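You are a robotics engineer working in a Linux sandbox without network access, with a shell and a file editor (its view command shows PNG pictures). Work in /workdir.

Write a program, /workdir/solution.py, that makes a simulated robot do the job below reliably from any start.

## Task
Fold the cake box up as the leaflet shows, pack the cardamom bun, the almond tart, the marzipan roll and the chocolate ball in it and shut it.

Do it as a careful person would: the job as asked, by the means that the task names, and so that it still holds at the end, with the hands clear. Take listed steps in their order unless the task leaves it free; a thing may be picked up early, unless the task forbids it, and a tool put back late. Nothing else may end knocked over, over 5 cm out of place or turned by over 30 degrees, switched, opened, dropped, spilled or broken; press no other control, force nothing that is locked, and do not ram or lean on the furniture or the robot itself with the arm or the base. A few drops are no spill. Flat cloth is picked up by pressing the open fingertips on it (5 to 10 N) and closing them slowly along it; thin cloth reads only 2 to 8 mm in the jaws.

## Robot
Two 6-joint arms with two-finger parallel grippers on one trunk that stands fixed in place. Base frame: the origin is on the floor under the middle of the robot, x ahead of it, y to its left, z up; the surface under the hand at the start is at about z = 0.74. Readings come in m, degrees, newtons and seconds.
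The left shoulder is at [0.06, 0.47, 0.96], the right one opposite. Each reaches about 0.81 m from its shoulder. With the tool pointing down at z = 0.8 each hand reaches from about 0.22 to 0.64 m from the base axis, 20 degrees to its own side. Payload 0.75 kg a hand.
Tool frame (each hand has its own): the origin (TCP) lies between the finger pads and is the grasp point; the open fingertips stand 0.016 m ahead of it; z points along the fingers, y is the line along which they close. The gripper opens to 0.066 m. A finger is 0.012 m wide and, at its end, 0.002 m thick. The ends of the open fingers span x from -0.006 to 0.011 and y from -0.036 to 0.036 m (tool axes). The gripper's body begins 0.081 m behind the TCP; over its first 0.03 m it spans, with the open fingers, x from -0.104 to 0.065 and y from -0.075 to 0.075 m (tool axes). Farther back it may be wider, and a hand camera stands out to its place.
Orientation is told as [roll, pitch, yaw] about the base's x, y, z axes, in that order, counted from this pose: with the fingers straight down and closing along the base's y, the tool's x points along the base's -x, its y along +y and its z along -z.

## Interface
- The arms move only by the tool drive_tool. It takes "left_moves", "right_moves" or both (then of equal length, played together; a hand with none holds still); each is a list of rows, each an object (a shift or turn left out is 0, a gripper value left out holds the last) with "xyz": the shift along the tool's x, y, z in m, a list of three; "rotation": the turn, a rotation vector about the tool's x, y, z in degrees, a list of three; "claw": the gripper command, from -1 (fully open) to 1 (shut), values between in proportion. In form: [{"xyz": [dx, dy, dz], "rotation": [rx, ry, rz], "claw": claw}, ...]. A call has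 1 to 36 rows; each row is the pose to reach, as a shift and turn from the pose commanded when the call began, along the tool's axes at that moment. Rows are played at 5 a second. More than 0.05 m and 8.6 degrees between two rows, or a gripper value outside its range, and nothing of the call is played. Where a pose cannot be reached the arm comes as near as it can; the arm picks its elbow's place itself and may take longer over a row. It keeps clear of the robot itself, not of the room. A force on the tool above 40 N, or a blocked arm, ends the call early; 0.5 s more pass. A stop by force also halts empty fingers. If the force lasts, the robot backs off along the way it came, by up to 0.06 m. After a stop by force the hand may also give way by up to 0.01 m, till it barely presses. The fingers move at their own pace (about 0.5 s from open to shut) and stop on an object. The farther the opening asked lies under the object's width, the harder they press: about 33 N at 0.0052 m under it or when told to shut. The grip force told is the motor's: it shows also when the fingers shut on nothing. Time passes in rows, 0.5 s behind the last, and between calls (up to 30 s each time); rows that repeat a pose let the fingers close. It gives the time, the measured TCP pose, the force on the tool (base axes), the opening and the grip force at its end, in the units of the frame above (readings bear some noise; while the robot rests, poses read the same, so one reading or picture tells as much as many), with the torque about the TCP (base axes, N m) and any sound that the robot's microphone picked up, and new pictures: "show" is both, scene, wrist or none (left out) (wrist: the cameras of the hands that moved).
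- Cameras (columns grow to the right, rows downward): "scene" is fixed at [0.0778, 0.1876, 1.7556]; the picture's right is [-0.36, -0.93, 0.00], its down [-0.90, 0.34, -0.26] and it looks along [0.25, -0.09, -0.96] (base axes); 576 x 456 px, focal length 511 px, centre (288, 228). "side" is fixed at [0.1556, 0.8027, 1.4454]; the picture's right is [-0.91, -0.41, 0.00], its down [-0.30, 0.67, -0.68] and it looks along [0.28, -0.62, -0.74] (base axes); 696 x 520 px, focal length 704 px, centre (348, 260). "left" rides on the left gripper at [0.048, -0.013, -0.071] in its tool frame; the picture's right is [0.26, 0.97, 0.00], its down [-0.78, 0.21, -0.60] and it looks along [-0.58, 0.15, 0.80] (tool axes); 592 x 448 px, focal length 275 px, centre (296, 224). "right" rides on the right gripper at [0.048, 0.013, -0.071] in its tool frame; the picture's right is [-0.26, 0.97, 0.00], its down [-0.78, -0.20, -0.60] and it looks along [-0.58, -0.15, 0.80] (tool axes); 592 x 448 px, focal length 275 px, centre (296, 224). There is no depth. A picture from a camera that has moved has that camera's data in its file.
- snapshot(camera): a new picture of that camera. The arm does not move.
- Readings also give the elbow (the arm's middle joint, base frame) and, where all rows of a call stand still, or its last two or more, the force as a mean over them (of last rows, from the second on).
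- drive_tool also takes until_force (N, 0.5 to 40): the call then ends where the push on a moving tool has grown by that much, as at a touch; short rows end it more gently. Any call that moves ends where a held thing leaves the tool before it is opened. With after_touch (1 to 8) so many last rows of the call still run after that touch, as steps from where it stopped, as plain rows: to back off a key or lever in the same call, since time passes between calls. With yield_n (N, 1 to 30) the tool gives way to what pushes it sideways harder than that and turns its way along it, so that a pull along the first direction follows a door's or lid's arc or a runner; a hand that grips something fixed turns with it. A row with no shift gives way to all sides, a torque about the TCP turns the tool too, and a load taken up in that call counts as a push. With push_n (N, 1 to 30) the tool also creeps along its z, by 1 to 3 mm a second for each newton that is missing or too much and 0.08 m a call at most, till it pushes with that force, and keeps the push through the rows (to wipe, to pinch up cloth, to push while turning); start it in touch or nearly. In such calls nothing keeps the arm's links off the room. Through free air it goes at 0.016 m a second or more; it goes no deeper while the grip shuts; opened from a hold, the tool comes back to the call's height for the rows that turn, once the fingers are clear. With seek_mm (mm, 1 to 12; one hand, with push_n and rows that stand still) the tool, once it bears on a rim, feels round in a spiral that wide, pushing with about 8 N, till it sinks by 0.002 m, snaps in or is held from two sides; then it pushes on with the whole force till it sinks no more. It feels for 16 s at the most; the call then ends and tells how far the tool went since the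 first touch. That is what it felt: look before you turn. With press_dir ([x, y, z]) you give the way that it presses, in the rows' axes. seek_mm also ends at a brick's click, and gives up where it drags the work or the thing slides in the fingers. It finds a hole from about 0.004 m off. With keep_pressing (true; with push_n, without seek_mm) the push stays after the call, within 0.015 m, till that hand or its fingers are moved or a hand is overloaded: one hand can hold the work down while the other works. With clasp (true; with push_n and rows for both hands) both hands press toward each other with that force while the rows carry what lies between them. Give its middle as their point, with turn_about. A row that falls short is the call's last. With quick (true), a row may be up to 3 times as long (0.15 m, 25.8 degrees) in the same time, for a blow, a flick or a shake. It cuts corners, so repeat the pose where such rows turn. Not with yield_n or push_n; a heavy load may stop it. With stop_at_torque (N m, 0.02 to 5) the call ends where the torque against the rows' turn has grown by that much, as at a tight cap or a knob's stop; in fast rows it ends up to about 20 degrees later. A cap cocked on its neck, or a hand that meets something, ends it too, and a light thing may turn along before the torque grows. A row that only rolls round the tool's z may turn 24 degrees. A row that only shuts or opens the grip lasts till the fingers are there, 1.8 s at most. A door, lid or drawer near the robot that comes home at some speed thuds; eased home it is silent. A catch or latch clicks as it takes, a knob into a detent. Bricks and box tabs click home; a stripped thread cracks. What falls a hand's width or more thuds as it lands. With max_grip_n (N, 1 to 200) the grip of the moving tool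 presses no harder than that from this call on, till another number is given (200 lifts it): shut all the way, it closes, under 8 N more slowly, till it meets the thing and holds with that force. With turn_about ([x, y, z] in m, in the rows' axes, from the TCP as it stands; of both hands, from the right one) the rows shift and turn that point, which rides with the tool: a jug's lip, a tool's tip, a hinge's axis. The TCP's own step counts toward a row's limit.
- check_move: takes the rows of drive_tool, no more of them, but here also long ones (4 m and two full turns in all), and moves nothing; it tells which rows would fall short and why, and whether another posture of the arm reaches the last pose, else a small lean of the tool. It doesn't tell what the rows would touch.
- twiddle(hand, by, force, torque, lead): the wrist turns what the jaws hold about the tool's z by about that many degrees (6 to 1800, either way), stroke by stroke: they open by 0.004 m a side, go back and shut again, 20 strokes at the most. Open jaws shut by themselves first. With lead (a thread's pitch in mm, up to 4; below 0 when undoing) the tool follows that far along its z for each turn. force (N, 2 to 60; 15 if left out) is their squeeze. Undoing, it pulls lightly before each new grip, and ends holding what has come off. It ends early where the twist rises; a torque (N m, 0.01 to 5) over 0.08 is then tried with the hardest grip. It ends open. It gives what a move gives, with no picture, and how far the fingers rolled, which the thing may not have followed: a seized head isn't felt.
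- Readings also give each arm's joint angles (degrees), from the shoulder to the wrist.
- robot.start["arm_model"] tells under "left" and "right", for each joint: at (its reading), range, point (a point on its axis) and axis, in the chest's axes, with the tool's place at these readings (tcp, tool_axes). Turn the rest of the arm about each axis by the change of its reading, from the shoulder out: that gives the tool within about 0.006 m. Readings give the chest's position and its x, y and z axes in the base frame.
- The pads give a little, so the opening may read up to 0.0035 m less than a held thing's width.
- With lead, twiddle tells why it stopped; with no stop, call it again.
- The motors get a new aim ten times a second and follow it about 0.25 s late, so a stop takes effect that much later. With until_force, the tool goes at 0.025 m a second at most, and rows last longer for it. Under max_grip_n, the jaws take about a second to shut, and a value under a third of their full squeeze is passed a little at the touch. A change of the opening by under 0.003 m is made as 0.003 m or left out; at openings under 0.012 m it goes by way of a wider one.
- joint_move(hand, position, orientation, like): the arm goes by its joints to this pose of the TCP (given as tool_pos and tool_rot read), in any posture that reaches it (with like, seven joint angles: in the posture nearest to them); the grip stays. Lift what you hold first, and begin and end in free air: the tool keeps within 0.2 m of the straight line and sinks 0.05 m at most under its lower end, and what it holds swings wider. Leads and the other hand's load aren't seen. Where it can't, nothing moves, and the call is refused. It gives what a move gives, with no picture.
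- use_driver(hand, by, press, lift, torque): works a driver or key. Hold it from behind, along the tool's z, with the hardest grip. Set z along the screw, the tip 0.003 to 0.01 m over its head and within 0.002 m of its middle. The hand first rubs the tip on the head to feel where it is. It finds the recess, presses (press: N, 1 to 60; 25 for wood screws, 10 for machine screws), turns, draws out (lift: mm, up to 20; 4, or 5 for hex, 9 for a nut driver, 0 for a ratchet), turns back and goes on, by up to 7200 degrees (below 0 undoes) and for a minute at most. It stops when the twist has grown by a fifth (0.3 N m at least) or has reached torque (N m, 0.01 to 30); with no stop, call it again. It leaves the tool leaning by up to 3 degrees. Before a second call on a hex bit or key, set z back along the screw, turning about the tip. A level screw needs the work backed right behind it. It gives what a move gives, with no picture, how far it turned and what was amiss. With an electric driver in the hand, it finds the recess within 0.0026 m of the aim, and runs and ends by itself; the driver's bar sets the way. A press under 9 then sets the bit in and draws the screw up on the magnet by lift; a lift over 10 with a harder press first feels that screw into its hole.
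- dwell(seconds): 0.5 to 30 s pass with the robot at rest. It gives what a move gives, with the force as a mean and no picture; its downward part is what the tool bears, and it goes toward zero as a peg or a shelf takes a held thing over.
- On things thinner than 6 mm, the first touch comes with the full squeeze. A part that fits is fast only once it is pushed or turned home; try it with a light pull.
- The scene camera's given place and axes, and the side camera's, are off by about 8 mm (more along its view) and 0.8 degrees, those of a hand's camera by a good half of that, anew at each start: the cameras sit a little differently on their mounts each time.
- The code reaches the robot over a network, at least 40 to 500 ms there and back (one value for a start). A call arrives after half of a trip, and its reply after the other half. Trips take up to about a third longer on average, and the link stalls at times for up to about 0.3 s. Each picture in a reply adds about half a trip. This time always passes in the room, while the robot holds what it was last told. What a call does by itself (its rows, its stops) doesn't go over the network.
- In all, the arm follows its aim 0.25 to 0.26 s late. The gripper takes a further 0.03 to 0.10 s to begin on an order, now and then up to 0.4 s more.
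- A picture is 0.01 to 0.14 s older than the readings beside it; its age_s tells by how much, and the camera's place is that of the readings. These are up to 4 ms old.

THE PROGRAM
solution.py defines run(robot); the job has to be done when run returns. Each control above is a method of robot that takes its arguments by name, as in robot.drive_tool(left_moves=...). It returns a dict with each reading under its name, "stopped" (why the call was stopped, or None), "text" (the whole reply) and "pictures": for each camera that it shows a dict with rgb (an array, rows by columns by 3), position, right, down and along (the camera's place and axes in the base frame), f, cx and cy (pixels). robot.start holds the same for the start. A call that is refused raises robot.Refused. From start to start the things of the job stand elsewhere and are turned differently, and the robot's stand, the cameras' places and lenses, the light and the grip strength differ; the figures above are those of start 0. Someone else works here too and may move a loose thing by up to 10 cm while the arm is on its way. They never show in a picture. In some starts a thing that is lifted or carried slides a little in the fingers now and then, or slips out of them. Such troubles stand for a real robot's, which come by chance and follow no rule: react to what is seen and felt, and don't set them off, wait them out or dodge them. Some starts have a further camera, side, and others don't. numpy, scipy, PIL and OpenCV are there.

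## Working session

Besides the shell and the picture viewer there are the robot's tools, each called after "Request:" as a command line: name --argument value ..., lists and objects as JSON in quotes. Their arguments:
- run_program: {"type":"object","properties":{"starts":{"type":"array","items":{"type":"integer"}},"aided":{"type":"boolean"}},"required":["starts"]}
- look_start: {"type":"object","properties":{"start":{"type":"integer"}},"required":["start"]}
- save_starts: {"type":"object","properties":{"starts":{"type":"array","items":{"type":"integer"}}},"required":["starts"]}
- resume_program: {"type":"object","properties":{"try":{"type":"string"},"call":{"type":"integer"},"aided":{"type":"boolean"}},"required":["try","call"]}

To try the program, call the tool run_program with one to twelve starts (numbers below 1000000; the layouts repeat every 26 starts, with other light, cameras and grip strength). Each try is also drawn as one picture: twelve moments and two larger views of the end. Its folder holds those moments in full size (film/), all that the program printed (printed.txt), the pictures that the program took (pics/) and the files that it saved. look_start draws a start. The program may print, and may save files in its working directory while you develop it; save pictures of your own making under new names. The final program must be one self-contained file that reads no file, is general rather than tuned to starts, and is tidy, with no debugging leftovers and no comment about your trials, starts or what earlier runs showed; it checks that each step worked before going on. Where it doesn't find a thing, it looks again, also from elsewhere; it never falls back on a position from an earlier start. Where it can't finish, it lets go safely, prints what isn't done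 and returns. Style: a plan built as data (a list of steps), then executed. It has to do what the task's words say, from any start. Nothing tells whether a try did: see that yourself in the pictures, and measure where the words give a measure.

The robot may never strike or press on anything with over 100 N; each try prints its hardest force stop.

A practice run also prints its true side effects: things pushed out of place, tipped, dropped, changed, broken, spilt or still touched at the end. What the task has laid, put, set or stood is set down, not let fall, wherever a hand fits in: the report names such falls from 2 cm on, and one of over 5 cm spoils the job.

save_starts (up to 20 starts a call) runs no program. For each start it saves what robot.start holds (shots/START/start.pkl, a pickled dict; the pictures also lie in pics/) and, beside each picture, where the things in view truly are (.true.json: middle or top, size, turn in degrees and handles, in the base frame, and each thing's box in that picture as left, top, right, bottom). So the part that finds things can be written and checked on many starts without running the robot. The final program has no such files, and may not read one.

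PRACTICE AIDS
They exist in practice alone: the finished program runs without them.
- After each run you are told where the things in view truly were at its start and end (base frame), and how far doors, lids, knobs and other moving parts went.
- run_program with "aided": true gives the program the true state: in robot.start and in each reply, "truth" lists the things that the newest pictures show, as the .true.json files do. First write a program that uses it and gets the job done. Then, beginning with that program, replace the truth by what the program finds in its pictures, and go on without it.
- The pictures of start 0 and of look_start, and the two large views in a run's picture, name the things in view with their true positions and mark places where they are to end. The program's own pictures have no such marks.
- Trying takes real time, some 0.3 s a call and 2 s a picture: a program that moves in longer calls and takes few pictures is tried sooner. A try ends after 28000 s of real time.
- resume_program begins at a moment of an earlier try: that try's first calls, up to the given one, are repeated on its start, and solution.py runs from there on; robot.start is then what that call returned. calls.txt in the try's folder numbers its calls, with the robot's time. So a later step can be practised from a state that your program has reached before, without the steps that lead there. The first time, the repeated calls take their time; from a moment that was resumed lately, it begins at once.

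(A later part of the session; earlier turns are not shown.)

```bash
cd /workdir; cat dev/prim.py
```

```text
def cs(a): return np.cos(np.radians(a)),np.sin(np.radians(a))
class Flap:
    def __init__(s,b,name,x,y,az,L,spin,h='left'):
        s.b=b; s.h=h; s.name=name; s.H=np.array([x,y,1.5]); s.az=az; s.u=np.r_[cs(az),0]; s.L=L; s.spin=spin; s.sg=1 if cs(az-spin)[0]>0 else -1
    def ang(s): return round(s.b.ang(s.name)+(s.b.ang('wall top') if s.name=='inner wall' else 0),1)
    def at(s,d,z): return s.b.W(*(s.H+s.u*d+[0,0,z-1.5]))
    def on(s,a,r): c,n=cs(a); return s.at(r*c,1.5+r*n)
    def O(s,a): return s.b.B@lean(s.az,a,s.spin)
    def F(s,d,z): return s.b.B@(s.u*d+[0,0,z])
def drag(b,goal,yaw,N=20,h='left',pt=(20,0),spin=0):
    W=b.W; R=b.B@lean(0,0,spin); p=W(*pt,3); F=np.array([0,0,-N])
    b.jgo(**{h:(p+[0,0,.08],R,0.066)}); b.go(**{h:[(p+[0,0,.01],R)]},free=True,hold=1)
    b.go(**{h:[(p,R),(p,R,None,F)]},vel=.004,hold=1)
    b.c=np.array([*goal,0.74]); b.B=rv([0,0,yaw]); R1=b.B@lean(0,0,spin); p1=W(*pt,3); u=unit(p1-p)*N*.21
    b.go(**{h:[(p,R,None,F+u),(p1,R1,None,F+u)]},vel=.012,w=3,hold=3,tag='drag')
    b.go(**{h:[(p1,R1,None,F),(p1,R1),(p1+[0,0,.09],R1)]},hold=1); b.refit('scene')
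def seat(b,f,N,d,th=-3.0,w=.066):
    R=f.O(th); p=f.at(d,3); F=f.F(0,-N); o=-f.sg*w/2
    b.jgo(**{f.h:(p+[0,0,.07]-R[:,1]*o,R,w)})
    b.go(**{f.h:[(p+[0,0,.01],R,None,None,o)]},free=True,hold=1)
    b.go(**{f.h:[(p,R,None,None,o),(p,R,None,F,o)]},vel=.004,hold=1)
def stroke(b,f,rows,N,pull,**kw):
    "rows: (d of inner tip, lean, true width mm, asked width mm)"
    way=[]; s=unit((f.at(0,0)-SH[f.h])*[1,1,0])@b.B@f.u
    for d,th,w,g in rows: R=f.O(th); way.append((f.at(d,3),R,None if g is None else g/1000,f.F(-pull,-N*np.interp(th,[8,25],[.92+.08*s,.8+.2*s])),-f.sg*w/2000))
    return b.go(**{f.h:way},vel=.04,w=8.01,**kw)
def IW(b): return Flap(b,'inner wall',0,-129.7,-90,58.3,90)
def LF_(b): return Flap(b,'lid flap',0,273,90,45.3,90)
def RW(b): return Flap(b,'right lid wing',86.3,200,0,46.1,0)
def LW(b): return Flap(b,'left lid wing',-86.3,200,180,46.1,0)
def RS(b): return Flap(b,'right side',91.4,0,0,53.5,0)
def LS(b): return Flap(b,'left side',-91.4,0,180,53.5,0)
def press(b,h,p,R,w,N):
    b.jgo(**{h:(p+[0,0,.07],R,w)}); b.go(**{h:[(p+[0,0,.01],R)]},free=True,hold=1)
    b.go(**{h:[(p,R),(p,R,None,[0,0,-N])]},vel=.004,hold=1,tag='press')
def unpress(b,h,up=.08):
    p,R=b.arm[h].des; b.go(**{h:[(p,R),(p+[0,0,up],R)]},hold=1)
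def slide(b,h,goal,yaw,N=12):
    p,R=b.arm[h].des; B=rv([0,0,yaw]); c=np.array([*goal,.74]); p1=c+B@b.B.T@(p-b.c); R1=B@b.B.T@R; F=np.array([0,0,-N]); u=unit(p1-p)*N*.2
    b.go(**{h:[(p,R,None,F+u),(p1,R1,None,F+u),(p1,R1,None,F)]},vel=.012,w=3,hold=2,tag='slide'); b.refit('scene')

def ramp(a,b,n): return np.linspace(a,b,n+1)[1:]
def tilt(b,f):
    a=b.arm[f.h]; p,R=a.tip(a.qm); return np.degrees(np.arcsin(R[2,1]*f.sg))

def st(b,f):
    a=b.arm[f.h]; p,R=a.tip(a.qm); pi=p-R[:,1]*f.sg*a.w/2
    return f'{a.w*1000:.1f}/{a.gf:.0f} z{(pi[2]-.74)*1000:.1f} t{tilt(b,f):.1f} F{a.F[2]:.0f}'
class quiet:
    def __enter__(s): global log; s.l=log; log=lambda *a:s.l(*a) if a[0] in('STOP','---','TEXT') else None
    def __exit__(s,*a): global log; log=s.l
def level(b,f,N,d,w,drop):
    want=-np.degrees(drop/(f.L-d)); a0=want; seat(b,f,N,d,a0,w/1000)
    for i in range(4):
        e=want-tilt(b,f)
        if abs(e)<.3: break
        a0+=np.clip(e*1.2,-1.5,1.5); stroke(b,f,[(d,a0,w,None)],N,0,hold=1)
    return a0
def leave(b,f,d,th,w,N):
    ws=np.linspace(w,66,max(3,int(th/7)+2))[1:]
    stroke(b,f,[(d,th,ws[0],ws[0])]+[(d,a,x,x) for a,x in zip(ramp(th,0,len(ws)),ws)],N*.6,0,max_grip_n=200)
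    p,R=b.arm[f.h].des; b.go(**{f.h:[(p,R),(p+[0,0,.07],R)]},show='wrist',hold=1); b.refit('scene')
def first(b,f,N=24,G=12,top=48,d=-1):
    A=b.arm[f.h]; L=f.L; w=min(66,L-d+7); w1=L-d
    a0=level(b,f,15,d,w,2.4)
    stroke(b,f,[(d,a0,w,0),(d,a0,(w+w1)/2,0),(d,a0,w1,0)],15,0,hold=5,max_grip_n=G); w=A.w*1000; o=[st(b,f)]
    for n in (12,10,8):
        if A.w*1000<L-2.2: break
        stroke(b,f,[(d,a0,w,None)],n,0,hold=2); o+=[f'{A.w*1000:.1f}']
    stroke(b,f,[(d,a0-.5,w,None)],N,0,hold=1); a0-=.5
    for i in range(4):
        if tilt(b,f)<-np.degrees(2.5/w1) or A.w*1000<L-5: break
        a0-=.7; stroke(b,f,[(d,a0,w,None)],N,0,hold=1)
    o+=[i,st(b,f)]; w=A.w*1000
    for a,c in ((a0,20),(20,top)):
        stroke(b,f,[(d,x,w,None) for x in ramp(a,c,16 if a<0 else 10)],N,0,hold=1,show='wrist'); o+=['|',st(b,f),f.ang()]
        if A.gf<2: break
    leave(b,f,d,c,A.w*1000,N); log('---',f.name,*o,'=>',f.ang(),np.round(b.c[:2]*1000)); return f.ang()>8
def again(b,f,N=24,G=8,top=46,Dm=22,wait=3):
    A=b.arm[f.h]; L=f.L; rho=f.ang(); D=min(Dm,61-L*cs(rho)[0],rho*.6); seat(b,f,N,-D,0)
    w=D+L*cs(rho)[0]; stroke(b,f,[(-D,0,x,0) for x in ramp(66,w,3)],N,0,hold=4,max_grip_n=G,show='wrist'); o=[round(D),st(b,f),f.ang()]
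    e=np.sqrt(max(0,L*L-(A.w*1000-D+1)**2))
    def wid(t): c,s=cs(t); return D*c+np.sqrt(max(4,L*L-(e+D*s)**2))
    for a,c in ((0,top/2),(top/2,top)):
        stroke(b,f,[(-D,t,wid(t),None) for t in ramp(a,c,8)],N,0,hold=2,show='wrist'); o+=['|',round(wid(c)),st(b,f),f.ang()]
    stroke(b,f,[(-D,top,A.w*1000,None)],N,0,hold=wait*5,show='wrist'); o+=['|',st(b,f),f.ang()]
    leave(b,f,-D,top,A.w*1000,N); log('---','  ',*o,'=>',f.ang(),np.round(b.c[:2]*1000))
def crease(b,f,goal=68):
    with quiet():
        for i in range(6):
            if f.ang()>8 or first(b,f): break
        for i in range(4):
            if 8<f.ang()<goal: again(b,f,wait=6 if f.ang()>40 else 2)

def carry(b,goal,yaw,sx=1,h='left',y=0,spin=0):
    a=b.ang('right side' if sx>0 else 'left side'); R=b.B@lean(0,0,spin); p=b.W(sx*(91.4+45/np.tan(np.radians(a))),y,22); up=np.array([0,0,.06])
    b.jgo(**{h:(p+up,R,.04)}); b.go(**{h:[(p,R)]},free=True,hold=1,vel=.015)
    b.go(**{h:[(p,R,0)]},hold=4,max_grip_n=20)
    b.c=np.array([*goal,0.74]); b.B=rv([0,0,yaw]); R=b.B@lean(0,0,spin); p=b.W(sx*91.4,y,23)
    b.go(**{h:[(p,R)]},vel=.015,w=4,hold=1,tag='carry')
    b.go(**{h:[(p,R,.04),(p,R),(p+up,R)]},hold=1,max_grip_n=200,vel=.015); b.refit('scene')
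def ear(b,sx,sy,a1=158,R=44,N=22,h='left',wait=2,r=28,lift=7):
    name=('right' if sx>0 else 'left')+(' back' if sy>0 else ' front')+' ear'; A=b.arm[h]; side=name.split()[0]+' side'
    a0=max(0,b.ang(name)); out=50*cs(b.ang(side))[0]
    u=lambda a: np.array([-sx*cs(a)[1],sy*cs(a)[0]]); O=np.array([sx*91.4,sy*73.3]); P=O+R*u(a1)
    hd=lambda v: np.degrees(np.arctan2(v[1],v[0])); sl=hd(u(a0-80))
    path=[]; aa=np.linspace(a0,a1-7,15)
    for a in aa:
        C=O+np.interp(a,[a0,a1],[r,R])*u(a)+(3+max(0,out*cs(a)[0])*.5)*u(a-90); v=C-P; path.append((hd(v),min(66,np.linalg.norm(v))))
    S=np.degrees(np.unwrap(np.radians([sl]+[p[0] for p in path]))); Wd=[66]+[p[1] for p in path]
    def pose(s,w,flip,z=3,F=None,a=0):
        d=np.array(cs(s)); k=np.array([sx*np.interp(a,[35,90],[-7,6]),0]); v=k-d*(k@d)+lift*d
        return (b.W(*P,z),b.B@lean(hd(v),np.linalg.norm(v),s+180*flip),w/1000,F,(-1 if flip==0 else 1)*w/2000)
    def cost(flip):
        try: q=np.unwrap([A.toq(*pose(s,0,flip)[:2])[5] for s in S]); return abs(q).max()
        except ValueError: return 9
    flip=min((0,1),key=cost); F=[0,0,-N]
    p,Rr,_,_,o=pose(sl,66,flip,85,a=a0); b.jgo(**{h:(p-Rr[:,1]*o,Rr,.066)})
    b.go(**{h:[pose(sl,66,flip,12,a=a0)]},free=True,hold=1,vel=.02); b.go(**{h:[pose(sl,66,flip,a=a0),pose(sl,66,flip,F=F,a=a0)]},vel=.004,hold=1,show='wrist'); o=[flip,b.ang(name)]
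    rows=[pose(s,w,flip,F=F,a=a) for s,w,a in zip(S[1:],Wd[1:],aa)]
    for k in (rows[:3],rows[3:9],rows[9:]):
        b.go(**{h:k},w=8,show='wrist',hold=wait*5 if k[-1] is rows[-1] else 0); o+=['|',round(b.ang(name)),round(b.ang(side)),f'{A.w*1000:.0f}/{A.gf:.0f} F{A.F[2]:.0f} y{rvec(b.frame()[1])[2]:.0f}']
    k=int(np.argmin(np.abs(aa-.52*a1))); s=S[1+k]; w=min(66,Wd[1+k]+12)
    b.go(**{h:[pose(a,x,flip,F=F,a=99) for a,x in zip(ramp(S[-1],s,6),ramp(Wd[-1],w,6))]+[pose(s,w,flip,a=99),pose(s,w,flip,85,a=99)]},w=8,vel=.02,hold=1); b.refit('scene')
    log('---',b.n,name,*o,'=>',b.ang(name),b.ang(side),np.round(b.c[:2]*1000),round(rvec(b.B)[2]))

def FW(b): return Flap(b,'front wall',0,-76.5,-90,61,90)
def front(b,f,N=22,G=12,top=44,d=5):
    A=b.arm[f.h]; seat(b,f,N,d,-1); w=f.L-d
    stroke(b,f,[(d,-1,x,0) for x in ramp(66,w,3)],N,0,hold=5,max_grip_n=G,show='wrist'); o=[st(b,f)]
    for a,c in ((-1,20),(20,top)):
        stroke(b,f,[(d,x,w,None) for x in ramp(a,c,8)],N,0,hold=1,show='wrist'); o+=['|',st(b,f),f.ang()]
    leave(b,f,d,c,A.w*1000,N); log('---',b.n,f.name,*o,'=>',f.ang(),np.round(b.c[:2]*1000))

def tell(b,tag,h='right'):
    A=b.arm[h]; p,R=A.tip(A.qm); c,B=b.frame()
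    log('---',b.n,tag,*[round(b.ang(n)) for n in ('front wall','wall top','inner wall')],'|',*[round(b.ang(n)) for n in ('right side','left side','right front ear','left front ear')],'|',np.round(B.T@(p-c)*1000),f'{A.w*1000:.1f}/{A.gf:.0f}',np.round(B.T@A.F),'box',np.round(c[:2]*1000),round(rvec(B)[2]),b.truth['cake box']['tilt'] or '')
def anchor(b,N=24):
    press(b,'left',b.W(0,45,3),b.B@lean(-90,30,90),0,N)
def roll(b,upto=9):
    f=Flap(b,'front wall',0,-76.5,-90,61,90,'right'); A=b.arm['right']
    def row(u,z,lam,w,Fu=0,Fz=0,g=None): return (f.at(u,z),f.O(-lam),(w if g is None else g)/1000,f.F(Fu,Fz),f.sg*w/2000)
    if b.ang('front wall')<10:
        e=np.array([60,0])+38*np.array(cs(b.ang('inner wall')+b.ang('wall top')))
        def held(a,w,up=0): u,z=Rz(np.radians(a))[:2,:2]@e; return (f.at(u,z+1.5+up),f.O(a/7),w/1000)
        b.jgo(right=held(0,34,60)); b.go(right=[held(0,34)],free=True,hold=1,vel=.015)
        b.go(right=[held(0,0)],hold=5,max_grip_n=8,show='wrist'); tell(b,'gripped')
        b.go(right=[held(a,0)+([0,0,3],) for a in (8,16,24,32,40,48)],vel=.007,hold=5,show='wrist'); tell(b,'lift')
        b.go(right=[held(35,0),held(25,0),held(25,40),held(25,40),held(25,40,40)],vel=.015,hold=1,show='wrist',max_grip_n=200); tell(b,'back')
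    p,R,_,_,o=row(72,85,40,66); b.go(right=[(p-R[:,1]*o+[0,0,.01],R,.066),row(72,12,40,66)],vel=.03,w=8,free=True)
    b.go(right=[row(58,6,40,66)],free=True,hold=1,vel=.015,show='wrist'); tell(b,'landed')
    arc=lambda a: row(40*cs(a)[0]+2*cs(a)[1],1.5+40*cs(a)[1]-2*cs(a)[0],40,66,-a/30*cs(a)[1],a/30*cs(a)[0])
    b.go(right=[row(44,10,40,66)]+[arc(a) for a in (30,45,60)],vel=.008,hold=1,show='wrist'); tell(b,'arc60')
    b.go(right=[arc(a) for a in (75,85)],vel=.008,hold=2,show='wrist'); tell(b,'arc85')
    b.save('raised'); U=5
    for tag,rows,kw in (('unlean',[row(U,41,l,w,-2,z) for l,w,z in ((33,55,0),(26,46,-1),(18,44,-3),(9,42,-5),(0,40,-6))],{}),
        ('down1',[row(U-1,z,0,w,0,-8) for z,w in ((33,39),(25,37))],{}),
        ('down2',[row(U-1,z,0,w,0,-10) for z,w in ((18,34),(12,30))],{}),
        ('close1',[row(3,10,0,w,0,-6) for w in (26,22)],dict(max_grip_n=15)),
        ('close2',[row(3,9,0,w,0,-6) for w in (18,14)],dict(max_grip_n=20)),
        ('squeeze',[row(2,8,0,10,0,-6,g=0)],dict(max_grip_n=200)),
        ('pull',[row(2,8,0,10,0,-18,g=0)],{})):
        r=b.go(right=rows,vel=.008,hold=4,show='wrist',**kw); tell(b,tag)
        if r['stopped'] and 'held' not in r['stopped']: return
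    b.save('squeezed')
    b.go(right=[row(4,12,0,16),row(8,12,0,26),row(12,14,0,40)],hold=3,show='wrist',max_grip_n=200); tell(b,'open')
    b.save('opened')

def roll2(b,x0=0):
    f=Flap(b,'front wall',x0,-76.5,-90,61,90,'right'); A=b.arm['right']
    def row(u,z,lam,w,Fu=0,Fz=0,g=None): return (f.at(u,z),f.O(-lam),(w if g is None else g)/1000,f.F(Fu,Fz),-f.sg*w/2000)
    e=60+51.6*cs(b.ang('inner wall')+b.ang('wall top'))[0]
    b.jgo(right=row(e+40,90,30,0)[:3]); b.go(right=[row(e+16,30,30,0),row(e+6,5,30,0)],free=True,hold=1,vel=.015)
    arc=lambda a,lam,w: row(95*cs(a)[0],1.5+95*cs(a)[1],lam,w,-2*cs(a)[1],2*cs(a)[0])
    over=lambda a,lam,w: row(-4+40*cs(a)[0],57+40*cs(a)[1],lam,w,-4*cs(a)[1],4*cs(a)[0])
    steps=[('under',[row(e-11,5,30,0)],{}),('arc45',[arc(a,30,0) for a in (10,20,32,45)],{}),('arc90',[arc(a,30,0) for a in (57,69,80,90)],{}),
        ('over135',[over(a,l,w) for a,l,w in ((105,25,10),(120,20,20),(135,15,30))],{}),
        ('over180',[over(a,l,w) for a,l,w in ((150,10,40),(165,5,48),(180,0,50))],{}),
        ('down0',[row(u,z,0,w,0,-6) for u,z,w in ((-42,48,48),(-38,40,43))],{}),
        ('down1',[row(u,z,0,w,0,-8) for u,z,w in ((-35,33,39),(-33,25,37))],{}),
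        ('down2',[row(u,z,0,w,0,-10) for u,z,w in ((-30,18,34),(-26,12,30))],{}),
        ('close1',[row(3-w,10,0,w,0,-6) for w in (26,22)],dict(max_grip_n=15)),
        ('close2',[row(3-w,9,0,w,0,-4) for w in (18,14)],dict(max_grip_n=20)),
        ('squeeze',[row(-8,8,0,10,0,-2,g=0)],dict(max_grip_n=200))]
    for tag,rows,kw in steps:
        r=b.go(right=rows,vel=.01,hold=3,show='wrist',**kw); tell(b,tag)
        if r['stopped'] and 'held' not in r['stopped']: return
    b.save('squeezed')
    b.go(right=[row(-12,10,0,16),row(-16,12,0,24)],hold=3,show='wrist',max_grip_n=200); tell(b,'open')
    b.save('opened')

def roll3(b,x0=0,ell=36):
    f=Flap(b,'front wall',x0,-76.5,-90,61,90,'right'); A=b.arm['right']; V=lambda a: np.array(cs(a))
    def row(u,z,lam,w,Fu=0,Fz=0,g=None): return (f.at(u,z),f.O(-lam),(w if g is None else g)/1000,f.F(Fu,Fz),-f.sg*w/2000)
    def cfg(h0,rel,lam,w=None,F=4):
        h1=max(min(10,(rel-22)/2),rel-117); psi=h0+rel; H1=53.2*V(h0)+[0,1.5]; H2=H1+6.7*V(h0+h1)
        p=H2+ell*V(psi)+(1.5+(52-ell)*np.tan(np.radians(np.clip(113-lam-psi,0,40))))*V(psi-90)+([2,0] if psi<200 else [0,0])
        if w is None: j=V(-lam); n=V(h0-90); w=max((H1+2*n-p)@j,(2-(p-[0,1.5])@n)/(j@n))
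        return row(*p,lam,w,*(F*V(min(psi+90,h0+185))))
    e=60+51.6*cs(b.ang('inner wall')+b.ang('wall top'))[0]
    b.jgo(right=row(e+40,90,30,0)[:3]); b.go(right=[row(e+16,30,30,0),row(e+6,6,30,0)],free=True,hold=1,vel=.015)
    steps=[('h25',[row(e-9,6,30,0),cfg(5,38,30,0,2),cfg(25,48,30,0,3)],{}),('h62',[cfg(45,52,30,0,3),cfg(62,56,30,25,3)],{}),
        ('r92',[cfg(72,64,30,50,3),cfg(76,78,28,48,3),cfg(78,92,25,None,3)],{}),
        ('r120',[cfg(79,105,20,None,3),cfg(80,120,15)],dict(max_grip_n=12)),('r150',[cfg(81,135,10,F=6),cfg(82,150,5,F=8)],{}),
        ('r165',[cfg(84,158,2,F=8),cfg(86,165,0,F=8)],{}),
        ('squeeze',[cfg(88,172,0),row(-8,24,0,9,0,-3,g=0)],dict(max_grip_n=14)),
        ('drag',[row(-8,22,0,9,0,-22,g=0),row(-8,6,0,9,0,-24,g=0)],{})]
    for tag,rows,kw in steps:
        r=b.go(right=rows,vel=.008 if tag!='drag' else .003,hold=4,show='wrist',**kw); tell(b,tag); b.save(str(b.n),True)
        if r['stopped'] and 'held' not in r['stopped'] or b.ang('front wall')<3: return
    b.go(right=[row(-8,10,0,9,g=0),row(-12,10,0,16),row(-16,10,0,24)],hold=3,show='wrist',max_grip_n=200); tell(b,'open')
    b.save('opened')

def fold(b,f,goal=155,D=38,N=24,G=20,top=45,wait=10):
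    A=b.arm[f.h]; seat(b,f,N,-D,0); w=D*cs(goal)[1]/cs(goal-top)[1]
    stroke(b,f,[(-D,t,66,None) for t in ramp(0,top,8)],N,0)
    stroke(b,f,[(-D,top,x,x) for x in ramp(66,w,12)],N,0,hold=3,max_grip_n=G,show='wrist'); o=[goal,round(w,1),st(b,f),f.ang()]
    b.dwell(min(30,wait))
    if wait>30: b.dwell(wait-30)
    b.snap('left'); sd=f.name.split()[0]; o+=['|',f.ang(),b.ang(sd+' front ear'),b.ang(sd+' back ear')]
    stroke(b,f,[(-D,top,x,x) for x in ramp(w,66,6)]+[(-D,t,66,None) for t in ramp(top,0,6)],N*.7,0,max_grip_n=200)
    p,R=A.des; b.go(**{f.h:[(p,R),(p+[0,0,.08],R)]},show='wrist',hold=1); b.refit('scene')
    log('---','  fold',*o,'=>',f.ang(),b.ang(sd+' front ear'),b.ang(sd+' back ear'),np.round(b.c[:2]*1000))
def first2(b,f,N=26,G=9,top=46,d=-3):
    A=b.arm[f.h]; L=f.L; w=min(66,L-d+7); w1=L-d; HH=lambda: (b.ang('wall top'),b.ang('inner wall'))
    a0=level(b,f,15,d,w,2.4)
    stroke(b,f,[(d,a0,w,None)],N,0,hold=1)
    for i in range(3):
        if tilt(b,f)<-np.degrees(2.3/w1): break
        a0-=.7; stroke(b,f,[(d,a0,w,None)],N,0,hold=1)
    stroke(b,f,[(d,a0,w,0),(d,a0,(w+w1)/2,0),(d,a0,w1,0)],N,0,hold=5,max_grip_n=G); w=A.w*1000; o=[st(b,f)]
    for a,c in ((a0,18),(18,30),(30,top)):
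        stroke(b,f,[(d,x,w,None) for x in ramp(a,c,14 if a<0 else 5)],N,0,hold=1,show='wrist'); o+=['|',st(b,f),*HH()]
        if A.gf<2 or A.w<.03: break
    leave(b,f,d,c,A.w*1000,N); log('---','first2',*o,'=>',*HH(),np.round(b.c[:2]*1000)); return f.ang()>8
def prefixL(robot):
    b=Bot(robot); W=b.W; B=b.B
    b.jgo(left=(np.array([0.30,0.42,0.98]),R0),right=(np.array([0.30,-0.35,0.98]),R0)); b.snap('scene')
    for p,R in [(W(30,150,130),lean(0,0,0)),(W(40,60,110),lean(-90,30,30)),(W(40,-60,100),lean(-60,20,90)),(W(0,60,110),lean(180,25,90)),(W(-40,120,130),lean(180,15,170)),(W(20,200,130),lean(90,15,140))]:
        try: b.jgo(left=(p,B@R,0.066),show='wrist')
        except ValueError as e: log('skip',str(e)[:80])
    a=b.arm['left']; a.x=calibrate('left',[p for p in b.shots if p['cam']=='left'],b.c,b.B); a.des=a.tip(a.q); return b
def first3(b,f,N,G,D,extra,stops=(1,7,13,19,30,44)):
    A=b.arm[f.h]; L=f.L; w=min(66,L+D+6); w1=L+D; a0=-2.; n=N*.8; seat(b,f,n,-D,a0,w/1000)
    def trim(a,w,tol=2):
        nonlocal n
        for i in range(3):
            e=N-A.F[2]
            if abs(e)<tol: break
            n=np.clip(n+np.clip(e,-8,8),5,45); stroke(b,f,[(-D,a,w,None)],n,0,hold=1)
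    trim(a0,w); T=[tilt(b,f)]
    for i in range(6):
        a0-=.8; stroke(b,f,[(-D,a0,w,None)],n,0,hold=1); T.append(tilt(b,f))
        if T[-1]<-1.9 and T[-2]-T[-1]<.3: break
    a0+=.8-extra; stroke(b,f,[(-D,a0,w,None)],n,0,hold=1); trim(a0,w)
    stroke(b,f,[(-D,a0,w,0),(-D,a0,(w+w1)/2,0),(-D,a0,w1,0)],n,0,hold=6,max_grip_n=G)
    o=[f'n{n:.0f} a{a0:.1f} T{T[-1]:.1f} {A.w*1000-w1:.1f}/{A.gf:.0f} t{tilt(b,f):.1f} F{A.F[2]:.0f}']; w=A.w*1000; a=a0
    for c in stops:
        if A.gf<2 or A.w*1000<w1-D-7: break
        stroke(b,f,[(-D,x,w,None) for x in ramp(a,c,8)],n,0,hold=1,show='wrist' if c>1 else 'none'); a=c
        o+=[f'|{A.w*1000-w1:.1f}/{A.gf:.0f} F{A.F[2]:.0f} t{tilt(b,f):.0f}'+(f' {f.ang()-tilt(b,f):.1f}' if c>1 else '')]; w=A.w*1000
        n=np.clip(n+np.clip((N-A.F[2])*.5,-4,4),5,45)
    leave(b,f,-D,max(a,1),max(A.w*1000,20),n); log('---',''.join(k[0] for k in f.name.split()),N,G,D,*o,'=>',f.ang(),b.ang('wall top') if 'inner' in f.name else ''); return f.ang()>8
def first4(b,f,N=25,G=10,D=4,stops=(10,21,32)):
    A=b.arm[f.h]; L=f.L; w=min(66,L+D+5); w1=L+D; a=-1.; n=10; seat(b,f,n,-D,a,w/1000)
    drop=lambda: -np.radians(tilt(b,f))*w; tq=lambda: A.T@A.R[:,0]*f.sg
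    T0=None; o=[]
    for i in range(16):
        e=N-A.F[2]; ready=abs(e)<4
        if ready and T0 is None and a<-1.2: T0=tq()
        if T0 is not None: o.append(f'{drop():.1f}:{tq()-T0:.2f}')
        if T0 is not None and (abs(tq()-T0)>.35 and drop()>1.9 or drop()>2.9) and e<6: break
        n=np.clip(n+np.clip(e*.9,-6,6),3,40)
        if e<8: a-=np.clip((2.2-drop())*.6,.25,.6)
        if stroke(b,f,[(-D,a,w,None)],n,0,hold=1)['stopped']: n=8
    o=[f'n{n:.0f} a{a:.1f} T{T0 or 0:.1f}']+o[-3:]
    stroke(b,f,[(-D,a,w,w1-5),(-D,a,(w+w1)/2,w1-5),(-D,a,w1,w1-5)],n,0,hold=6,max_grip_n=G)
    o+=[f'| {A.w*1000-w1:.1f}/{A.gf:.0f} {drop():.1f} F{A.F[2]:.0f}']; w=A.w*1000
    for c in stops:
        if A.gf<3: break
        stroke(b,f,[(-D,x,w,None) for x in ramp(a,c,12 if a<0 else 7)],n,0,hold=1,show='wrist'); a=c
        o+=[f'|{A.w*1000-w1:.1f}/{A.gf:.0f} F{A.F[2]:.0f} {f.ang()-tilt(b,f):.1f}']; w=A.w*1000
        n=np.clip(n+np.clip((N-A.F[2])*.5,-4,4),3,40)
    leave(b,f,-D,max(a,1),A.w*1000,n); log('---',''.join(k[0] for k in f.name.split()),G,*o,'=>',f.ang(),b.ang('wall top') if 'inner' in f.name else ''); return f.ang()>7
def away(b,h='left'):
    p,R=b.arm[h].des; b.go(**{h:[(p,R,.066),(p+[0,0,.08],R)]},max_grip_n=200); b.refit('scene')
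```

```bash
cd /workdir; cat dev/prim2.py | head -40; echo ......; cat dev/prim3.py dev/prim4.py dev/prim5.py
```

```text
def borne(A):
    u=unit((A.p-SH[A.h])*[1,1,0]); return A.F[2]+np.clip(.3*(A.F@u),-4,4)
def bear(b,h,pose,N):
    "press with feedback; pose(n) gives the way point; returns the feed-forward that gives N"
    A=b.arm[h]; n=N*.85
    for i in range(7):
        r=b.go(**{h:[pose(n)]},hold=1)
        if r['stopped']: n*=.7; continue
        e=N+3-borne(A)
        if abs(e)<3.5 or e>0 and np.linalg.norm(A.F)>31: break
        n=np.clip(n+np.clip(e*1.1,-8,9),3,58)
    return n
def seat(b,f,N,d,th=-3.0,w=.066):
    R=f.O(th); p=f.at(d,3); o=-f.sg*w/2
    b.jgo(**{f.h:(p+[0,0,.07]-R[:,1]*o,R,w)})
    b.go(**{f.h:[(p+[0,0,.01],R,None,None,o)]},free=True,hold=1)
    b.go(**{f.h:[(p,R,None,None,o)]},vel=.004)
    return bear(b,f.h,lambda n:(p,R,None,f.F(0,-n),o),N)
def stroke(b,f,rows,n,pull,**kw):
    s=unit((f.at(0,0)-SH[f.h])*[1,1,0])@b.B@f.u
    way=[(f.at(d,3),f.O(th),None if g is None else g/1000,f.F(-pull,-n*np.interp(th,[8,25],[1,.88+.12*s])),-f.sg*w/2000) for d,th,w,g in rows]
    return b.go(**{f.h:way},vel=.04,w=8.01,**kw)
def nudge(A,n,N): e=N-borne(A); return np.clip(n+np.clip(np.sign(e)*max(0,abs(e)-4)*.6,-5,5),3,58)
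def IW(b): return Flap(b,'inner wall',0,-136.4,-90,51.6,90)
def short(f): return ''.join(k[0] for k in f.name.split())
def first4(b,f,N=25,G=10,D=4,stops=(10,21,32)):
    A=b.arm[f.h]; L=f.L; w=min(66,L+D+5); w1=L+D; a=-1.3; n=seat(b,f,N-3,-D,a,w/1000)
    drop=lambda: -np.radians(tilt(b,f))*w; tq=lambda: A.T@A.R[:,0]*f.sg
    T0=tq(); o=[]
    for i in range(12):
        e=N-borne(A); o.append(f'{drop():.1f}:{tq()-T0:.2f}')
        if (abs(tq()-T0)>.35 and drop()>1.9 or drop()>2.9) and e<6: break
        if e<0 or np.linalg.norm(A.F)<33: n=np.clip(n+np.clip(e*.7,-5,5),3,58)
        if drop()<2.9: a-=np.clip((2.2-drop())*.6,.25,.7)
        if stroke(b,f,[(-D,a,w,None)],n,0,hold=1)['stopped']: n*=.7
    o=[f'n{n:.0f} a{a:.1f} T{T0:.1f}']+o[-2:]
    stroke(b,f,[(-D,a,w,w1-10),(-D,a,(w+w1)/2,w1-10),(-D,a,w1,w1-10)],n,0,hold=6,max_grip_n=G)
    o+=[f'| {A.w*1000-w1:.1f}/{A.gf:.0f} {drop():.1f} F{borne(A):.0f}']; w=A.w*1000
    for c in stops:
        if A.gf<3 or A.w*1000<w1-8: break
......
def borne(A):
    J=fk(A.h,A.qm,True)[:3,1]; return (-J@A.F-2*A.sl[1]-.9*A.sl[2])/-J[2]
class Press:
    "one hand bears on the table with about N newtons; pose(row, n) gives a way point"
    def __init__(s,b,h,N,pose): s.b=b; s.h=h; s.A=b.arm[h]; s.N=N; s.n=N*.7; s.pose=pose; s.tr=[]
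    def go(s,rows,chunk=3,hold=0,gain=.45,show='none',vel=.04,**kw):
        for i in range(0,len(rows),chunk):
            last=i+chunk>=len(rows)
            r=s.b.go(**{s.h:[s.pose(x,s.n) for x in rows[i:i+chunk]]},vel=vel,w=8.01,hold=hold*last,show=show if last else 'none',**kw)
            if r['stopped'] and 'held' not in r['stopped']: s.n*=.75; s.tr.append('X'); continue
            s.e=min(s.N-borne(s.A),(32-np.linalg.norm(s.A.F))*1.5); s.n=np.clip(s.n+np.clip(s.e*gain,-6,6),3,50); s.tr.append(f'{borne(s.A):.0f}')
    def build(s,row):
        s.e=9
        for i in range(6):
            s.go([row],hold=1,gain=.9)
            if abs(s.e)<2.5: break
        s.tr=[f'n{s.n:.0f}']
    def off(s,up=.08):
        p,R=s.A.des; s.b.go(**{s.h:[(p,R),(p+[0,0,up],R)]},show='wrist',hold=1); s.b.refit('scene')
def seat(b,f,N,d,th=0,w=66):
    def pose(row,n):
        th,w,g=row; return (f.at(d,3+2*cs(th)[1]),f.O(th),None if g is None else g/1000,f.F(0,-n),-f.sg*w/2000)
    p,R,_,_,o=pose((th,w,w),0)
    b.jgo(**{f.h:(p+[0,0,.07]-R[:,1]*o,R,w/1000)})
    b.go(**{f.h:[(p+[0,0,.01],R,None,None,o)]},free=True,hold=1)
    b.go(**{f.h:[(p,R,None,None,o)]},vel=.004)
    P=Press(b,f.h,N,pose); P.build((th,w,None)); return P
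def leave(P,th):
    w=P.A.w*1000; ws=np.linspace(w,66,max(3,int(th/7)+2))[1:]; P.n*=.55
    P.go([(th,ws[0],ws[0])]+[(a,x,x) for a,x in zip(ramp(th,0,len(ws)),ws)],chunk=30,max_grip_n=200); P.off()
def first4(b,f,N=24,G=10,D=4,top=34):
    A=b.arm[f.h]; L=f.L; w=min(66,L+D+5); w1=L+D; a=-1.3; P=seat(b,f,N,-D,a,w)
    drop=lambda: -np.radians(tilt(b,f))*w; tq=lambda: A.T@A.R[:,0]*f.sg; T0=tq()
    for i in range(12):
        if abs(tq()-T0)>.35 and drop()>1.9 or drop()>2.9: break
        a-=np.clip((2.2-drop())*.6,.25,.7); P.go([(a,w,None)],hold=1,gain=.3)
    o=[P.tr[0],f'a{a:.1f} {drop():.1f}:{tq()-T0:.2f}']; P.tr=[]
    P.go([(a,x,w1-10) for x in (w,(w+w1)/2,w1)],hold=6,max_grip_n=G)
    o+=[f'| {A.w*1000-w1:.1f}/{A.gf:.0f} {drop():.1f}']
    for c in ramp(a,top,6):
        w=A.w*1000
        if A.gf<2 and w<w1-D-2 or w<w1-8: break
        P.go([(x,w,None) for x in ramp(a,c,6 if a<10 else 3)],chunk=9,show='wrist' if c>top-1 else 'none'); a=c
        o+=[f'{A.w*1000-w1:.1f}/{A.gf:.0f}']
    m=f.ang(); tr=P.tr[:]; leave(P,max(a,1)); log('---',b.n,short(f),G,*o,'F',*tr,m,'=>',f.ang())
def again(b,f,N=22,G=6,top=45,Dm=22,wait=1,most=None):
    A=b.arm[f.h]; L=f.L; rho=f.ang(); D=min(Dm,61-L*cs(rho)[0],rho*.6); P=seat(b,f,N,-D)
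    least=0 if most is None else D*cs(top)[0]+L*cs(most-top)[0]-3
    w=D+L*cs(rho)[0]; P.go([(0,x,least) for x in ramp(66,w,3)],hold=6,max_grip_n=G); o=[f'D{D:.0f} {A.w*1000-w:.0f}/{A.gf:.0f} |']
    e=np.sqrt(max(0,L*L-min(L,A.w*1000-D+1)**2))
    def wid(t): c,s=cs(t); return D*c+np.sqrt(max(4,L*L-(e+D*s)**2))
    for a,c in zip(np.linspace(0,top,7),ramp(0,top,6)):
        k=A.w*1000-wid(a); P.go([(t,max(3,wid(t)+k),None) for t in ramp(a,c,3)]); o+=[f'{A.w*1000:.0f}/{A.gf:.0f}']
    P.go([(top,A.w*1000,None)],hold=wait*5,show='wrist'); m=f.ang(); tr=P.tr[:]
    leave(P,top); log('---',b.n,'  again',*o,'F',*tr,m,'=>',f.ang())
def fold(b,f,goal=152,N=19,G=20,top=42,wait=6):
    A=b.arm[f.h]; D=min(42,60-f.L*cs(f.ang())[0]); P=seat(b,f,N,-D); w=(D-1)*cs(goal)[1]/cs(goal-top)[1]
    P.go([(t,66,None) for t in ramp(0,top,10)],chunk=2)
    P.go([(top,x,x) for x in ramp(66,w,12)],hold=3,max_grip_n=G); o=[goal,f'D{D:.0f} w{w:.0f}',st(b,f),'F',*P.tr]
    b.dwell(wait); b.snap('left'); sd=f.name.split()[0]; o+=['|',f.ang()]; P.n*=.6
    P.go([(top,x,x) for x in ramp(w,66,6)]+[(t,66,None) for t in ramp(top,0,6)],chunk=30,max_grip_n=200); P.off()
    log('---',b.n,'  fold',*o,'=>',f.ang(),b.ang(sd+' front ear') if 'side' in f.name else '',np.round(b.c[:2]*1000))
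def ear(b,sx,sy,a1=160,R=44,N=22,h='left',wait=3,r=28,lift=7):
    name=('right' if sx>0 else 'left')+(' back' if sy>0 else ' front')+' ear'; A=b.arm[h]; side=name.split()[0]+' side'
    ab=b.ang(name); a0=max(0,ab); out=max(0,50*cs(b.ang(side))[0])
    u=lambda a: np.array([-sx*cs(a)[1],sy*cs(a)[0]]); O=np.array([sx*91.4,sy*73.3]); Pt=O+R*u(a1)
    hd=lambda v: np.degrees(np.arctan2(v[1],v[0])); sl=hd(u(a0-80))
    path=[]; aa=np.linspace(a0,a1-5,15)
    for a in aa:
        C=O+np.interp(a,[a0,a1],[r,R])*u(a)+(3+max(0,out*cs(a)[0])*.5)*u(a-90); v=C-Pt; path.append((hd(v),min(66,np.linalg.norm(v))))
    S=np.degrees(np.unwrap(np.radians([sl]+[p[0] for p in path]))); Wd=[66]+[p[1] for p in path]
    def pose(row,n=0,z=3):
        s,w,a=row; d=np.array(cs(s)); k=np.array([sx*np.interp(a,[35,90],[-7,3]),0]); v=k-d*(k@d)+lift*d
        return (b.W(*Pt,z),b.B@lean(hd(v),np.linalg.norm(v),s+180*flip),w/1000,[0,0,-n],(-1 if flip==0 else 1)*w/2000)
    cost=[]
    for flip in (0,1):
        try: cost.append(abs(np.unwrap([A.toq(*pose((s,0,0))[:2])[5] for s in S])).max())
        except ValueError: cost.append(9)
    flip=int(np.argmin(cost)); r0=(sl,66,a0)
    p,Rr,_,_,o=pose(r0,z=85); b.jgo(**{h:(p-Rr[:,1]*o,Rr,.066)})
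    b.go(**{h:[pose(r0,z=12)]},free=True,hold=1,vel=.02); b.go(**{h:[pose(r0)]},vel=.004)
    P=Press(b,h,N,pose); P.build(r0); o=[flip,round(ab)]; rows=list(zip(S[1:],Wd[1:],aa))
    P.go(rows[:9],vel=.025,show='wrist'); o+=[round(b.ang(name)),round(b.ang(side))]
    P.go(rows[9:],vel=.025,hold=wait*5,show='wrist'); o+=['|',round(b.ang(name)),round(b.ang(side)),f'{A.w*1000:.0f}/{A.gf:.0f} F',*P.tr]
    k=int(np.argmin(np.abs(aa-.52*a1))); s=S[1+k]; w=min(66,Wd[1+k]+12); P.n*=.7
    P.go([(a,x,99) for a,x in zip(ramp(S[-1],s,6),ramp(Wd[-1],w,6))],chunk=9,vel=.02); P.off(.085)
    log('---',b.n,name,*o,'=>',b.ang(name),b.ang(side),np.round(b.c[:2]*1000),round(rvec(b.B)[2]))
def raise_(b,F,home,goal,yaw=0,tol=.012):
    k=0
    for i in range(9):
        a=F(b).ang()
        if a>=goal: return True
        place(b,home,yaw,tol)
        if a<7: first4(b,F(b),G=(9,8,11)[i%3],top=34 if F is not IW else 44)
        elif a<62: again(b,F(b))
        else:
            fold(b,F(b),min(160,max(140,goal+67+3*k))); k+=1
            if k>2: return
def auto(robot,*cks):
    "the checkpoint whose time fits robot.start"
    def t(c):
        d,n=c.split('/'); return float([l for l in open(f'/workdir/runs/{d}/calls.txt') if l.split()[0]==n][0].split()[1])
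    return load(robot,min(cks,key=lambda c:abs(t(c)-robot.start['time_s'])))
def anchor(b,x=0,y=45,N=22,a=27):
    p=b.W(x,y,3); R=b.B@lean(-90,a,90); b.jgo(left=(p+[0,0,.08],R,0)); b.go(left=[(p+[0,0,.01],R)],free=True,hold=1); b.go(left=[(p,R)],vel=.004)
    P=Press(b,'left',N,lambda row,n:(p,R,None,[0,0,-n])); P.build(0); return P
V=lambda a: np.array(cs(a))
def aslant(f,lam): return f.O(-lam)@rv([0,-f.sg*min(7,lam/4),0])
def wedge(b,x0=0,lam=42,spin=90):
    f=Flap(b,'front wall',x0,-76.5,-90,61,spin,'right')
    def row(u,z,Fu=0,Fz=0): return (f.at(u,z),aslant(f,lam),.066,f.F(Fu,Fz),f.sg*.033)
    e=60+54*cs(b.ang('inner wall')+b.ang('wall top'))[0]
    p,R,_,_,o=row(e+8,70); b.jgo(right=(p-R[:,1]*o,R,.066)); b.go(right=[row(e+8,14)],free=True,hold=1,vel=.02)
    arc=lambda a: row(*(48*V(a)+2*V(a-90)+[0,1.5]),*(min(5,a/8)*V(a+90)))
    for tag,rows in (('in',[row(e+6,4),row(e-12,4)]),('up',[row(88,22,-1,2)]),('root',[row(66,4,-2,0)]),('w30',[row(57,8,-2,2),row(49,18,-2,3),arc(30)]),('w60',[arc(45),arc(60)]),('w88',[arc(75),arc(88)])):
        b.go(right=rows,vel=.01,hold=2 if tag!='w88' else 10,show='wrist'); tell(b,tag)
    b.go(right=[row(*(48*V(a)+2*V(a-90)+[0,1.5])) for a in (70,50)]+[row(50,34),row(95,85)],vel=.02,hold=1,show='wrist'); tell(b,'free')
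def over(b,x0=-50,ell=36,spin=270,G=9):
    f=Flap(b,'front wall',x0,-76.5,-90,61,spin,'right'); A=b.arm['right']
    def row(u,z,lam,w,Fu=0,Fz=0,g=None): return (f.at(u,z),aslant(f,lam),(w if g is None else g)/1000,f.F(Fu,Fz),-f.sg*w/2000)
    def cfg(h0,rel,lam,w=None,F=4,out=0):
        ell=np.interp(rel,[90,120,155],[28,36,46]); h1=min(90,(rel-20)*.65); psi=h0+rel; H1=53.2*V(h0)+[0,1.5]; H2=H1+6.7*V(h0+h1)
        p=H2+ell*V(psi)+(out+3.5+(52-ell)*np.tan(np.radians(np.clip(113-lam-psi,0,40))))*V(psi-90)
        if w is None: j=V(-lam); n=V(h0-90); w=max((H1+2*n-p)@j,(2-(p-[0,1.5])@n)/(j@n))
        return row(*p,lam,w,*(F*V(min(psi+90,h0+185))))
    h0=b.ang('front wall'); rel=b.ang('inner wall')+b.ang('wall top')
    p,R=cfg(h0,rel,30,0,0,20)[:2]; b.go(right=[(b.arm['right'].des[0]+[0,0,.03],b.arm['right'].des[1])]); b.jgo(right=(p+[0,0,.07],R,0)); b.go(right=[(p,R)],free=True,hold=1,vel=.02)
    steps=[('h88',[cfg(h0+5,rel+3,30,0,1),cfg(70,rel+12,30,0,3),cfg(88,max(55,rel+20),30,0)],{}),
        ('r90',[cfg(89,70,27,30),cfg(89,90,22,None)],{}),('r120',[cfg(89,105,17,None),cfg(89,120,12)],dict(max_grip_n=14)),
        ('r150',[cfg(89,135,7,F=6),cfg(89,150,3,F=8)],{}),('low',[row(-27,10,0,31,0,-3)],{}),
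        ('sq15',[row(-22,10,0,24,0,-1,g=0)],dict(max_grip_n=15)),('sq22',[row(-16,10,0,18,g=0)],dict(max_grip_n=22)),('sq33',[row(-9,10,0,10,g=0)],dict(max_grip_n=200))]
    for tag,rows,kw in steps:
        r=b.go(right=rows,vel=.008,hold=4,show='wrist',**kw); tell(b,tag); b.save(str(b.n),True)
        if 'click' in r['text']: break
        if r['stopped'] and 'held' not in r['stopped']: return False
    return True
def ridge(b,u=-5):
    unpress(b,'left',.09); b.refit('scene'); tell(b,'unanchored')
    for x,az,a in ((60,-90,20),(65,-115,25),(70,-125,30),(75,-135,30),(75,-110,35)):
        p=b.W(x,-76.5-u,59.5); R=b.B@lean(az,a,180)
        try: b.jgo(left=(p+[0,0,.03],R,0)); b.go(left=[(p+[0,0,.008],R)],free=True,hold=1,show='wrist'); break
        except ValueError as e: log('---',x,az,a,str(e)[:150])
    b.go(left=[(p,R)],vel=.004)
    for n in (8,14,20,26,32):
        b.go(left=[(p-[0,0,n/10000],R,None,b.B@[0,.15*n,-n])],hold=3,show='wrist'); tell(b,f'press{n} {borne(b.arm["left"]):.0f}','left')
    b.save(str(b.n),True); b.go(left=[(p,R),(p+[0,0,.05],R)],hold=1,show='wrist'); tell(b,'unpressed')
    p,R=b.arm['right'].des; b.go(right=[(p,R,.014),(p,R,.022)],hold=3,show='wrist',max_grip_n=200); tell(b,'open'); b.save(str(b.n),True)

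def unstraddle(b):
    p,R=b.arm['right'].des; b.go(right=[(p,R,.014),(p,R,.022)],hold=3,show='wrist',max_grip_n=200); tell(b,'open')
    b.go(right=[(p,R,.04),(p+[0,0,.1],R)],hold=3,show='wrist'); tell(b,'up'); unpress(b,'left',.09); b.refit('scene'); tell(b,'free')
def tl(b,tag,h='left'):
    A=b.arm[h]; p,R=A.tip(A.qm); c,B=b.frame()
    log('---',b.n,tag,*[round(b.ang(n)) for n in ('back wall','lid','lid flap')],'|',*[round(b.ang(n)) for n in ('right lid wing','left lid wing','right back ear','left back ear','right side','left side')],'|',*[round(b.ang(n)) for n in ('front wall','wall top','inner wall')],np.round(B.T@(p-c)*1000),np.round(B.T@A.F),'box',np.round(c[:2]*1000),round(rvec(B)[2]),b.truth['cake box']['tilt'] or '')
def onridge(b,N,x=0,y=-73.2,a=25,spin=180):
    p=b.W(x,y,57); R=b.B@lean(90,a,spin)@rv([0,0,0]); b.jgo(right=(p+[0,0,.06],R,0)); b.go(right=[(p+[0,0,.008],R)],free=True,hold=1); b.go(right=[(p,R)],vel=.004)
    P=Press(b,'right',N,lambda row,n:(p,R,None,[0,0,-n])); P.n=8; P.build(0); return P
def straddle(b,x=-45,G=20):
    R=b.B@lean(90,0,270); p=b.W(x,-73.2,12); b.jgo(right=(p+[0,0,.08],R,.035)); b.go(right=[(p,R)],free=True,hold=1,vel=.015); b.go(right=[(p,R,0,[0,0,-6])],hold=5,max_grip_n=G)
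def lidpt(b0,b1,s,d=0): return 53.4*V(b0)+s*V(b0+b1)+d*V(b0+b1+90)+[0,1.5]
def floor(b,x=-35,y=20,N=24,a=22):
    p=b.W(x,y,3); R=b.B@lean(90,a,90); b.jgo(right=(p+[0,0,.09],R,0)); b.go(right=[(p+[0,0,.01],R)],free=True,hold=1); b.go(right=[(p,R)],vel=.004)
    P=Press(b,'right',N,lambda row,n:(p,R,None,[0,0,-n])); P.build(0); return P
def lidup(b,x0=0,s=123):
    f=Flap(b,'back wall',x0,76.6,90,196,90); phi=b.ang('lid flap')
    def held(b1,w,up=0):
        v,z=lidpt(0,b1,143)+(22+up)*V(b1+phi); return (f.at(v,z),f.O(phi-90+b1*.8),w/1000)
    b.jgo(left=held(0,34,70)); b.go(left=[held(0,34)],free=True,hold=1,vel=.015); b.go(left=[held(0,0)],hold=5,max_grip_n=10)
    b.go(left=[held(a,0)+([0,0,1.5],) for a in (6,12,18,24,30,35)],vel=.012,hold=3,show='wrist'); b.snap('scene'); tl(b,'lift')
    b.go(left=[held(24,0),held(13,0),held(13,40),held(13,40),held(13,40,60)],vel=.015,hold=1,show='wrist',max_grip_n=200); b.snap('scene'); tl(b,'back')
    def row(v,z,lam=45,F=(0,0),w=66,g=None): return (f.at(v,z),f.O(-lam),(w if g is None else g)/1000,f.F(*F),f.sg*w/2000)
    b0,b1=b.ang('back wall'),b.ang('lid'); e=lidpt(b0,b1,143); z=max(5,e[1]-16)
    p,R,_,_,o=row(e[0]+25,110); b.jgo(left=(p-R[:,1]*o,R,.066)); b.go(left=[row(e[0]+14,z)],free=True,hold=1,vel=.02)
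    on=lambda b0,b1,lam=45,F=(0,0),w=66,g=None: row(*lidpt(b0,b1,s,-2),lam,F,w,g)
    pull=lambda b0,b1,F: on(b0,b1,90-b0-b1,F,6,0)
    for tag,rows,kw in (('in',[row(e[0]-19,z)],{}),('l85',[on(2,a,F=1.5*V(a+90)) for a in (b1+6,30,42,54,66,76,85)],{}),
        ('fold',[on(2,85,45,w=w) for w in (50,35,24)],dict(max_grip_n=16)),('grip',[on(2,83,l,w=w) for l,w in ((35,18),(25,13),(15,9))]+[on(2,80,8,w=6,g=0)],{}),
        ('p30',[pull(a,k,6*V(a+90)) for a,k in ((10,74),(20,66),(30,58))],{}),('p60',[pull(a,k,5*V(a+90)) for a,k in ((45,45),(60,33))],{}),('p90',[pull(a,k,4*V(a+90)) for a,k in ((75,20),(90,8))],{})):
        b.go(left=rows,vel=.012,hold=4 if tag!='p90' else 20,show='wrist',**kw); b.snap('scene'); tl(b,tag+f' {b.arm["left"].w*1000:.0f}/{b.arm["left"].gf:.0f}')
    b.go(left=[pull(a,k,(0,0)) for a,k in ((75,10),(60,12),(47,13))],vel=.015,hold=1)
    p,R=b.arm['left'].des; b.go(left=[on(47,13,30,w=w) for w in (25,45,66)]+[row(*(lidpt(47,13,s,-2)+60*V(45)),30)],vel=.02,hold=1,show='wrist',max_grip_n=200); b.refit('scene'); tl(b,'free')
def stopper(b,x=0,z=40,y=-82):
    p=b.W(x,y,z); R=b.B@lean(90,45,180); b.jgo(right=(p+[0,0,.1],b.B@lean(90,25,135))); b.jgo(right=(p+b.B@[0,-.03,.05],R,.066)); b.go(right=[(p+b.B@[0,-.01,0],R)],free=True,hold=1); b.go(right=[(p,R)],hold=1,vel=.005)
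def shut(b,x0=0,s=58):
    f=Flap(b,'back wall',x0,76.6,90,196,90)
    def row(b0,b1,F=2,d=-3,s=s):
        lam=np.interp(b0+b1,[60,100,170],[55,45,15]); return (f.at(*lidpt(b0,b1,s,d)),f.O(-lam),0,f.F(*(F*V(b0+b1+90))))
    b0,b1=b.ang('back wall'),b.ang('lid'); p,R=row(b0,b1,0,-30,s+20)[:2]; p0,R0_=b.arm['left'].des
    b.go(left=[(p0+b.B@[0,.05,0],R0_,0)]); b.go(left=[(p+b.B@[0,.05,.02],R),row(b0,b1,0,-12,s+4)],free=True,hold=1,vel=.025)
    for tag,rows in (('s100',[row(a,k,s=s-j) for a,k,j in ((60,b1+2,1),(75,b1+4,2),(90,b1+6,3))]),('s125',[row(91,k,s=s-3) for k in (27,35)]),('s140',[row(91,k,s=s-2) for k in (42,50)]),('s152',[row(91,k,3) for k in (56,62)]),
        ('s160',[row(91,70,3)]),('s168',[row(91,78,3)]),('s180',[row(91,k,4) for k in (84,90)]),('press10',[row(91,90,10)]),('press20',[row(91,90,20)])):
        b.go(left=rows,vel=.008,hold=3,show='wrist'); b.snap('scene'); tl(b,tag); b.save(str(b.n),True)
    b.dwell(10); b.go(left=[row(90,90,0),row(90,80,0),row(90,65,0),row(90,50,0)],hold=3,show='wrist',vel=.01); b.snap('scene'); tl(b,'released')
```

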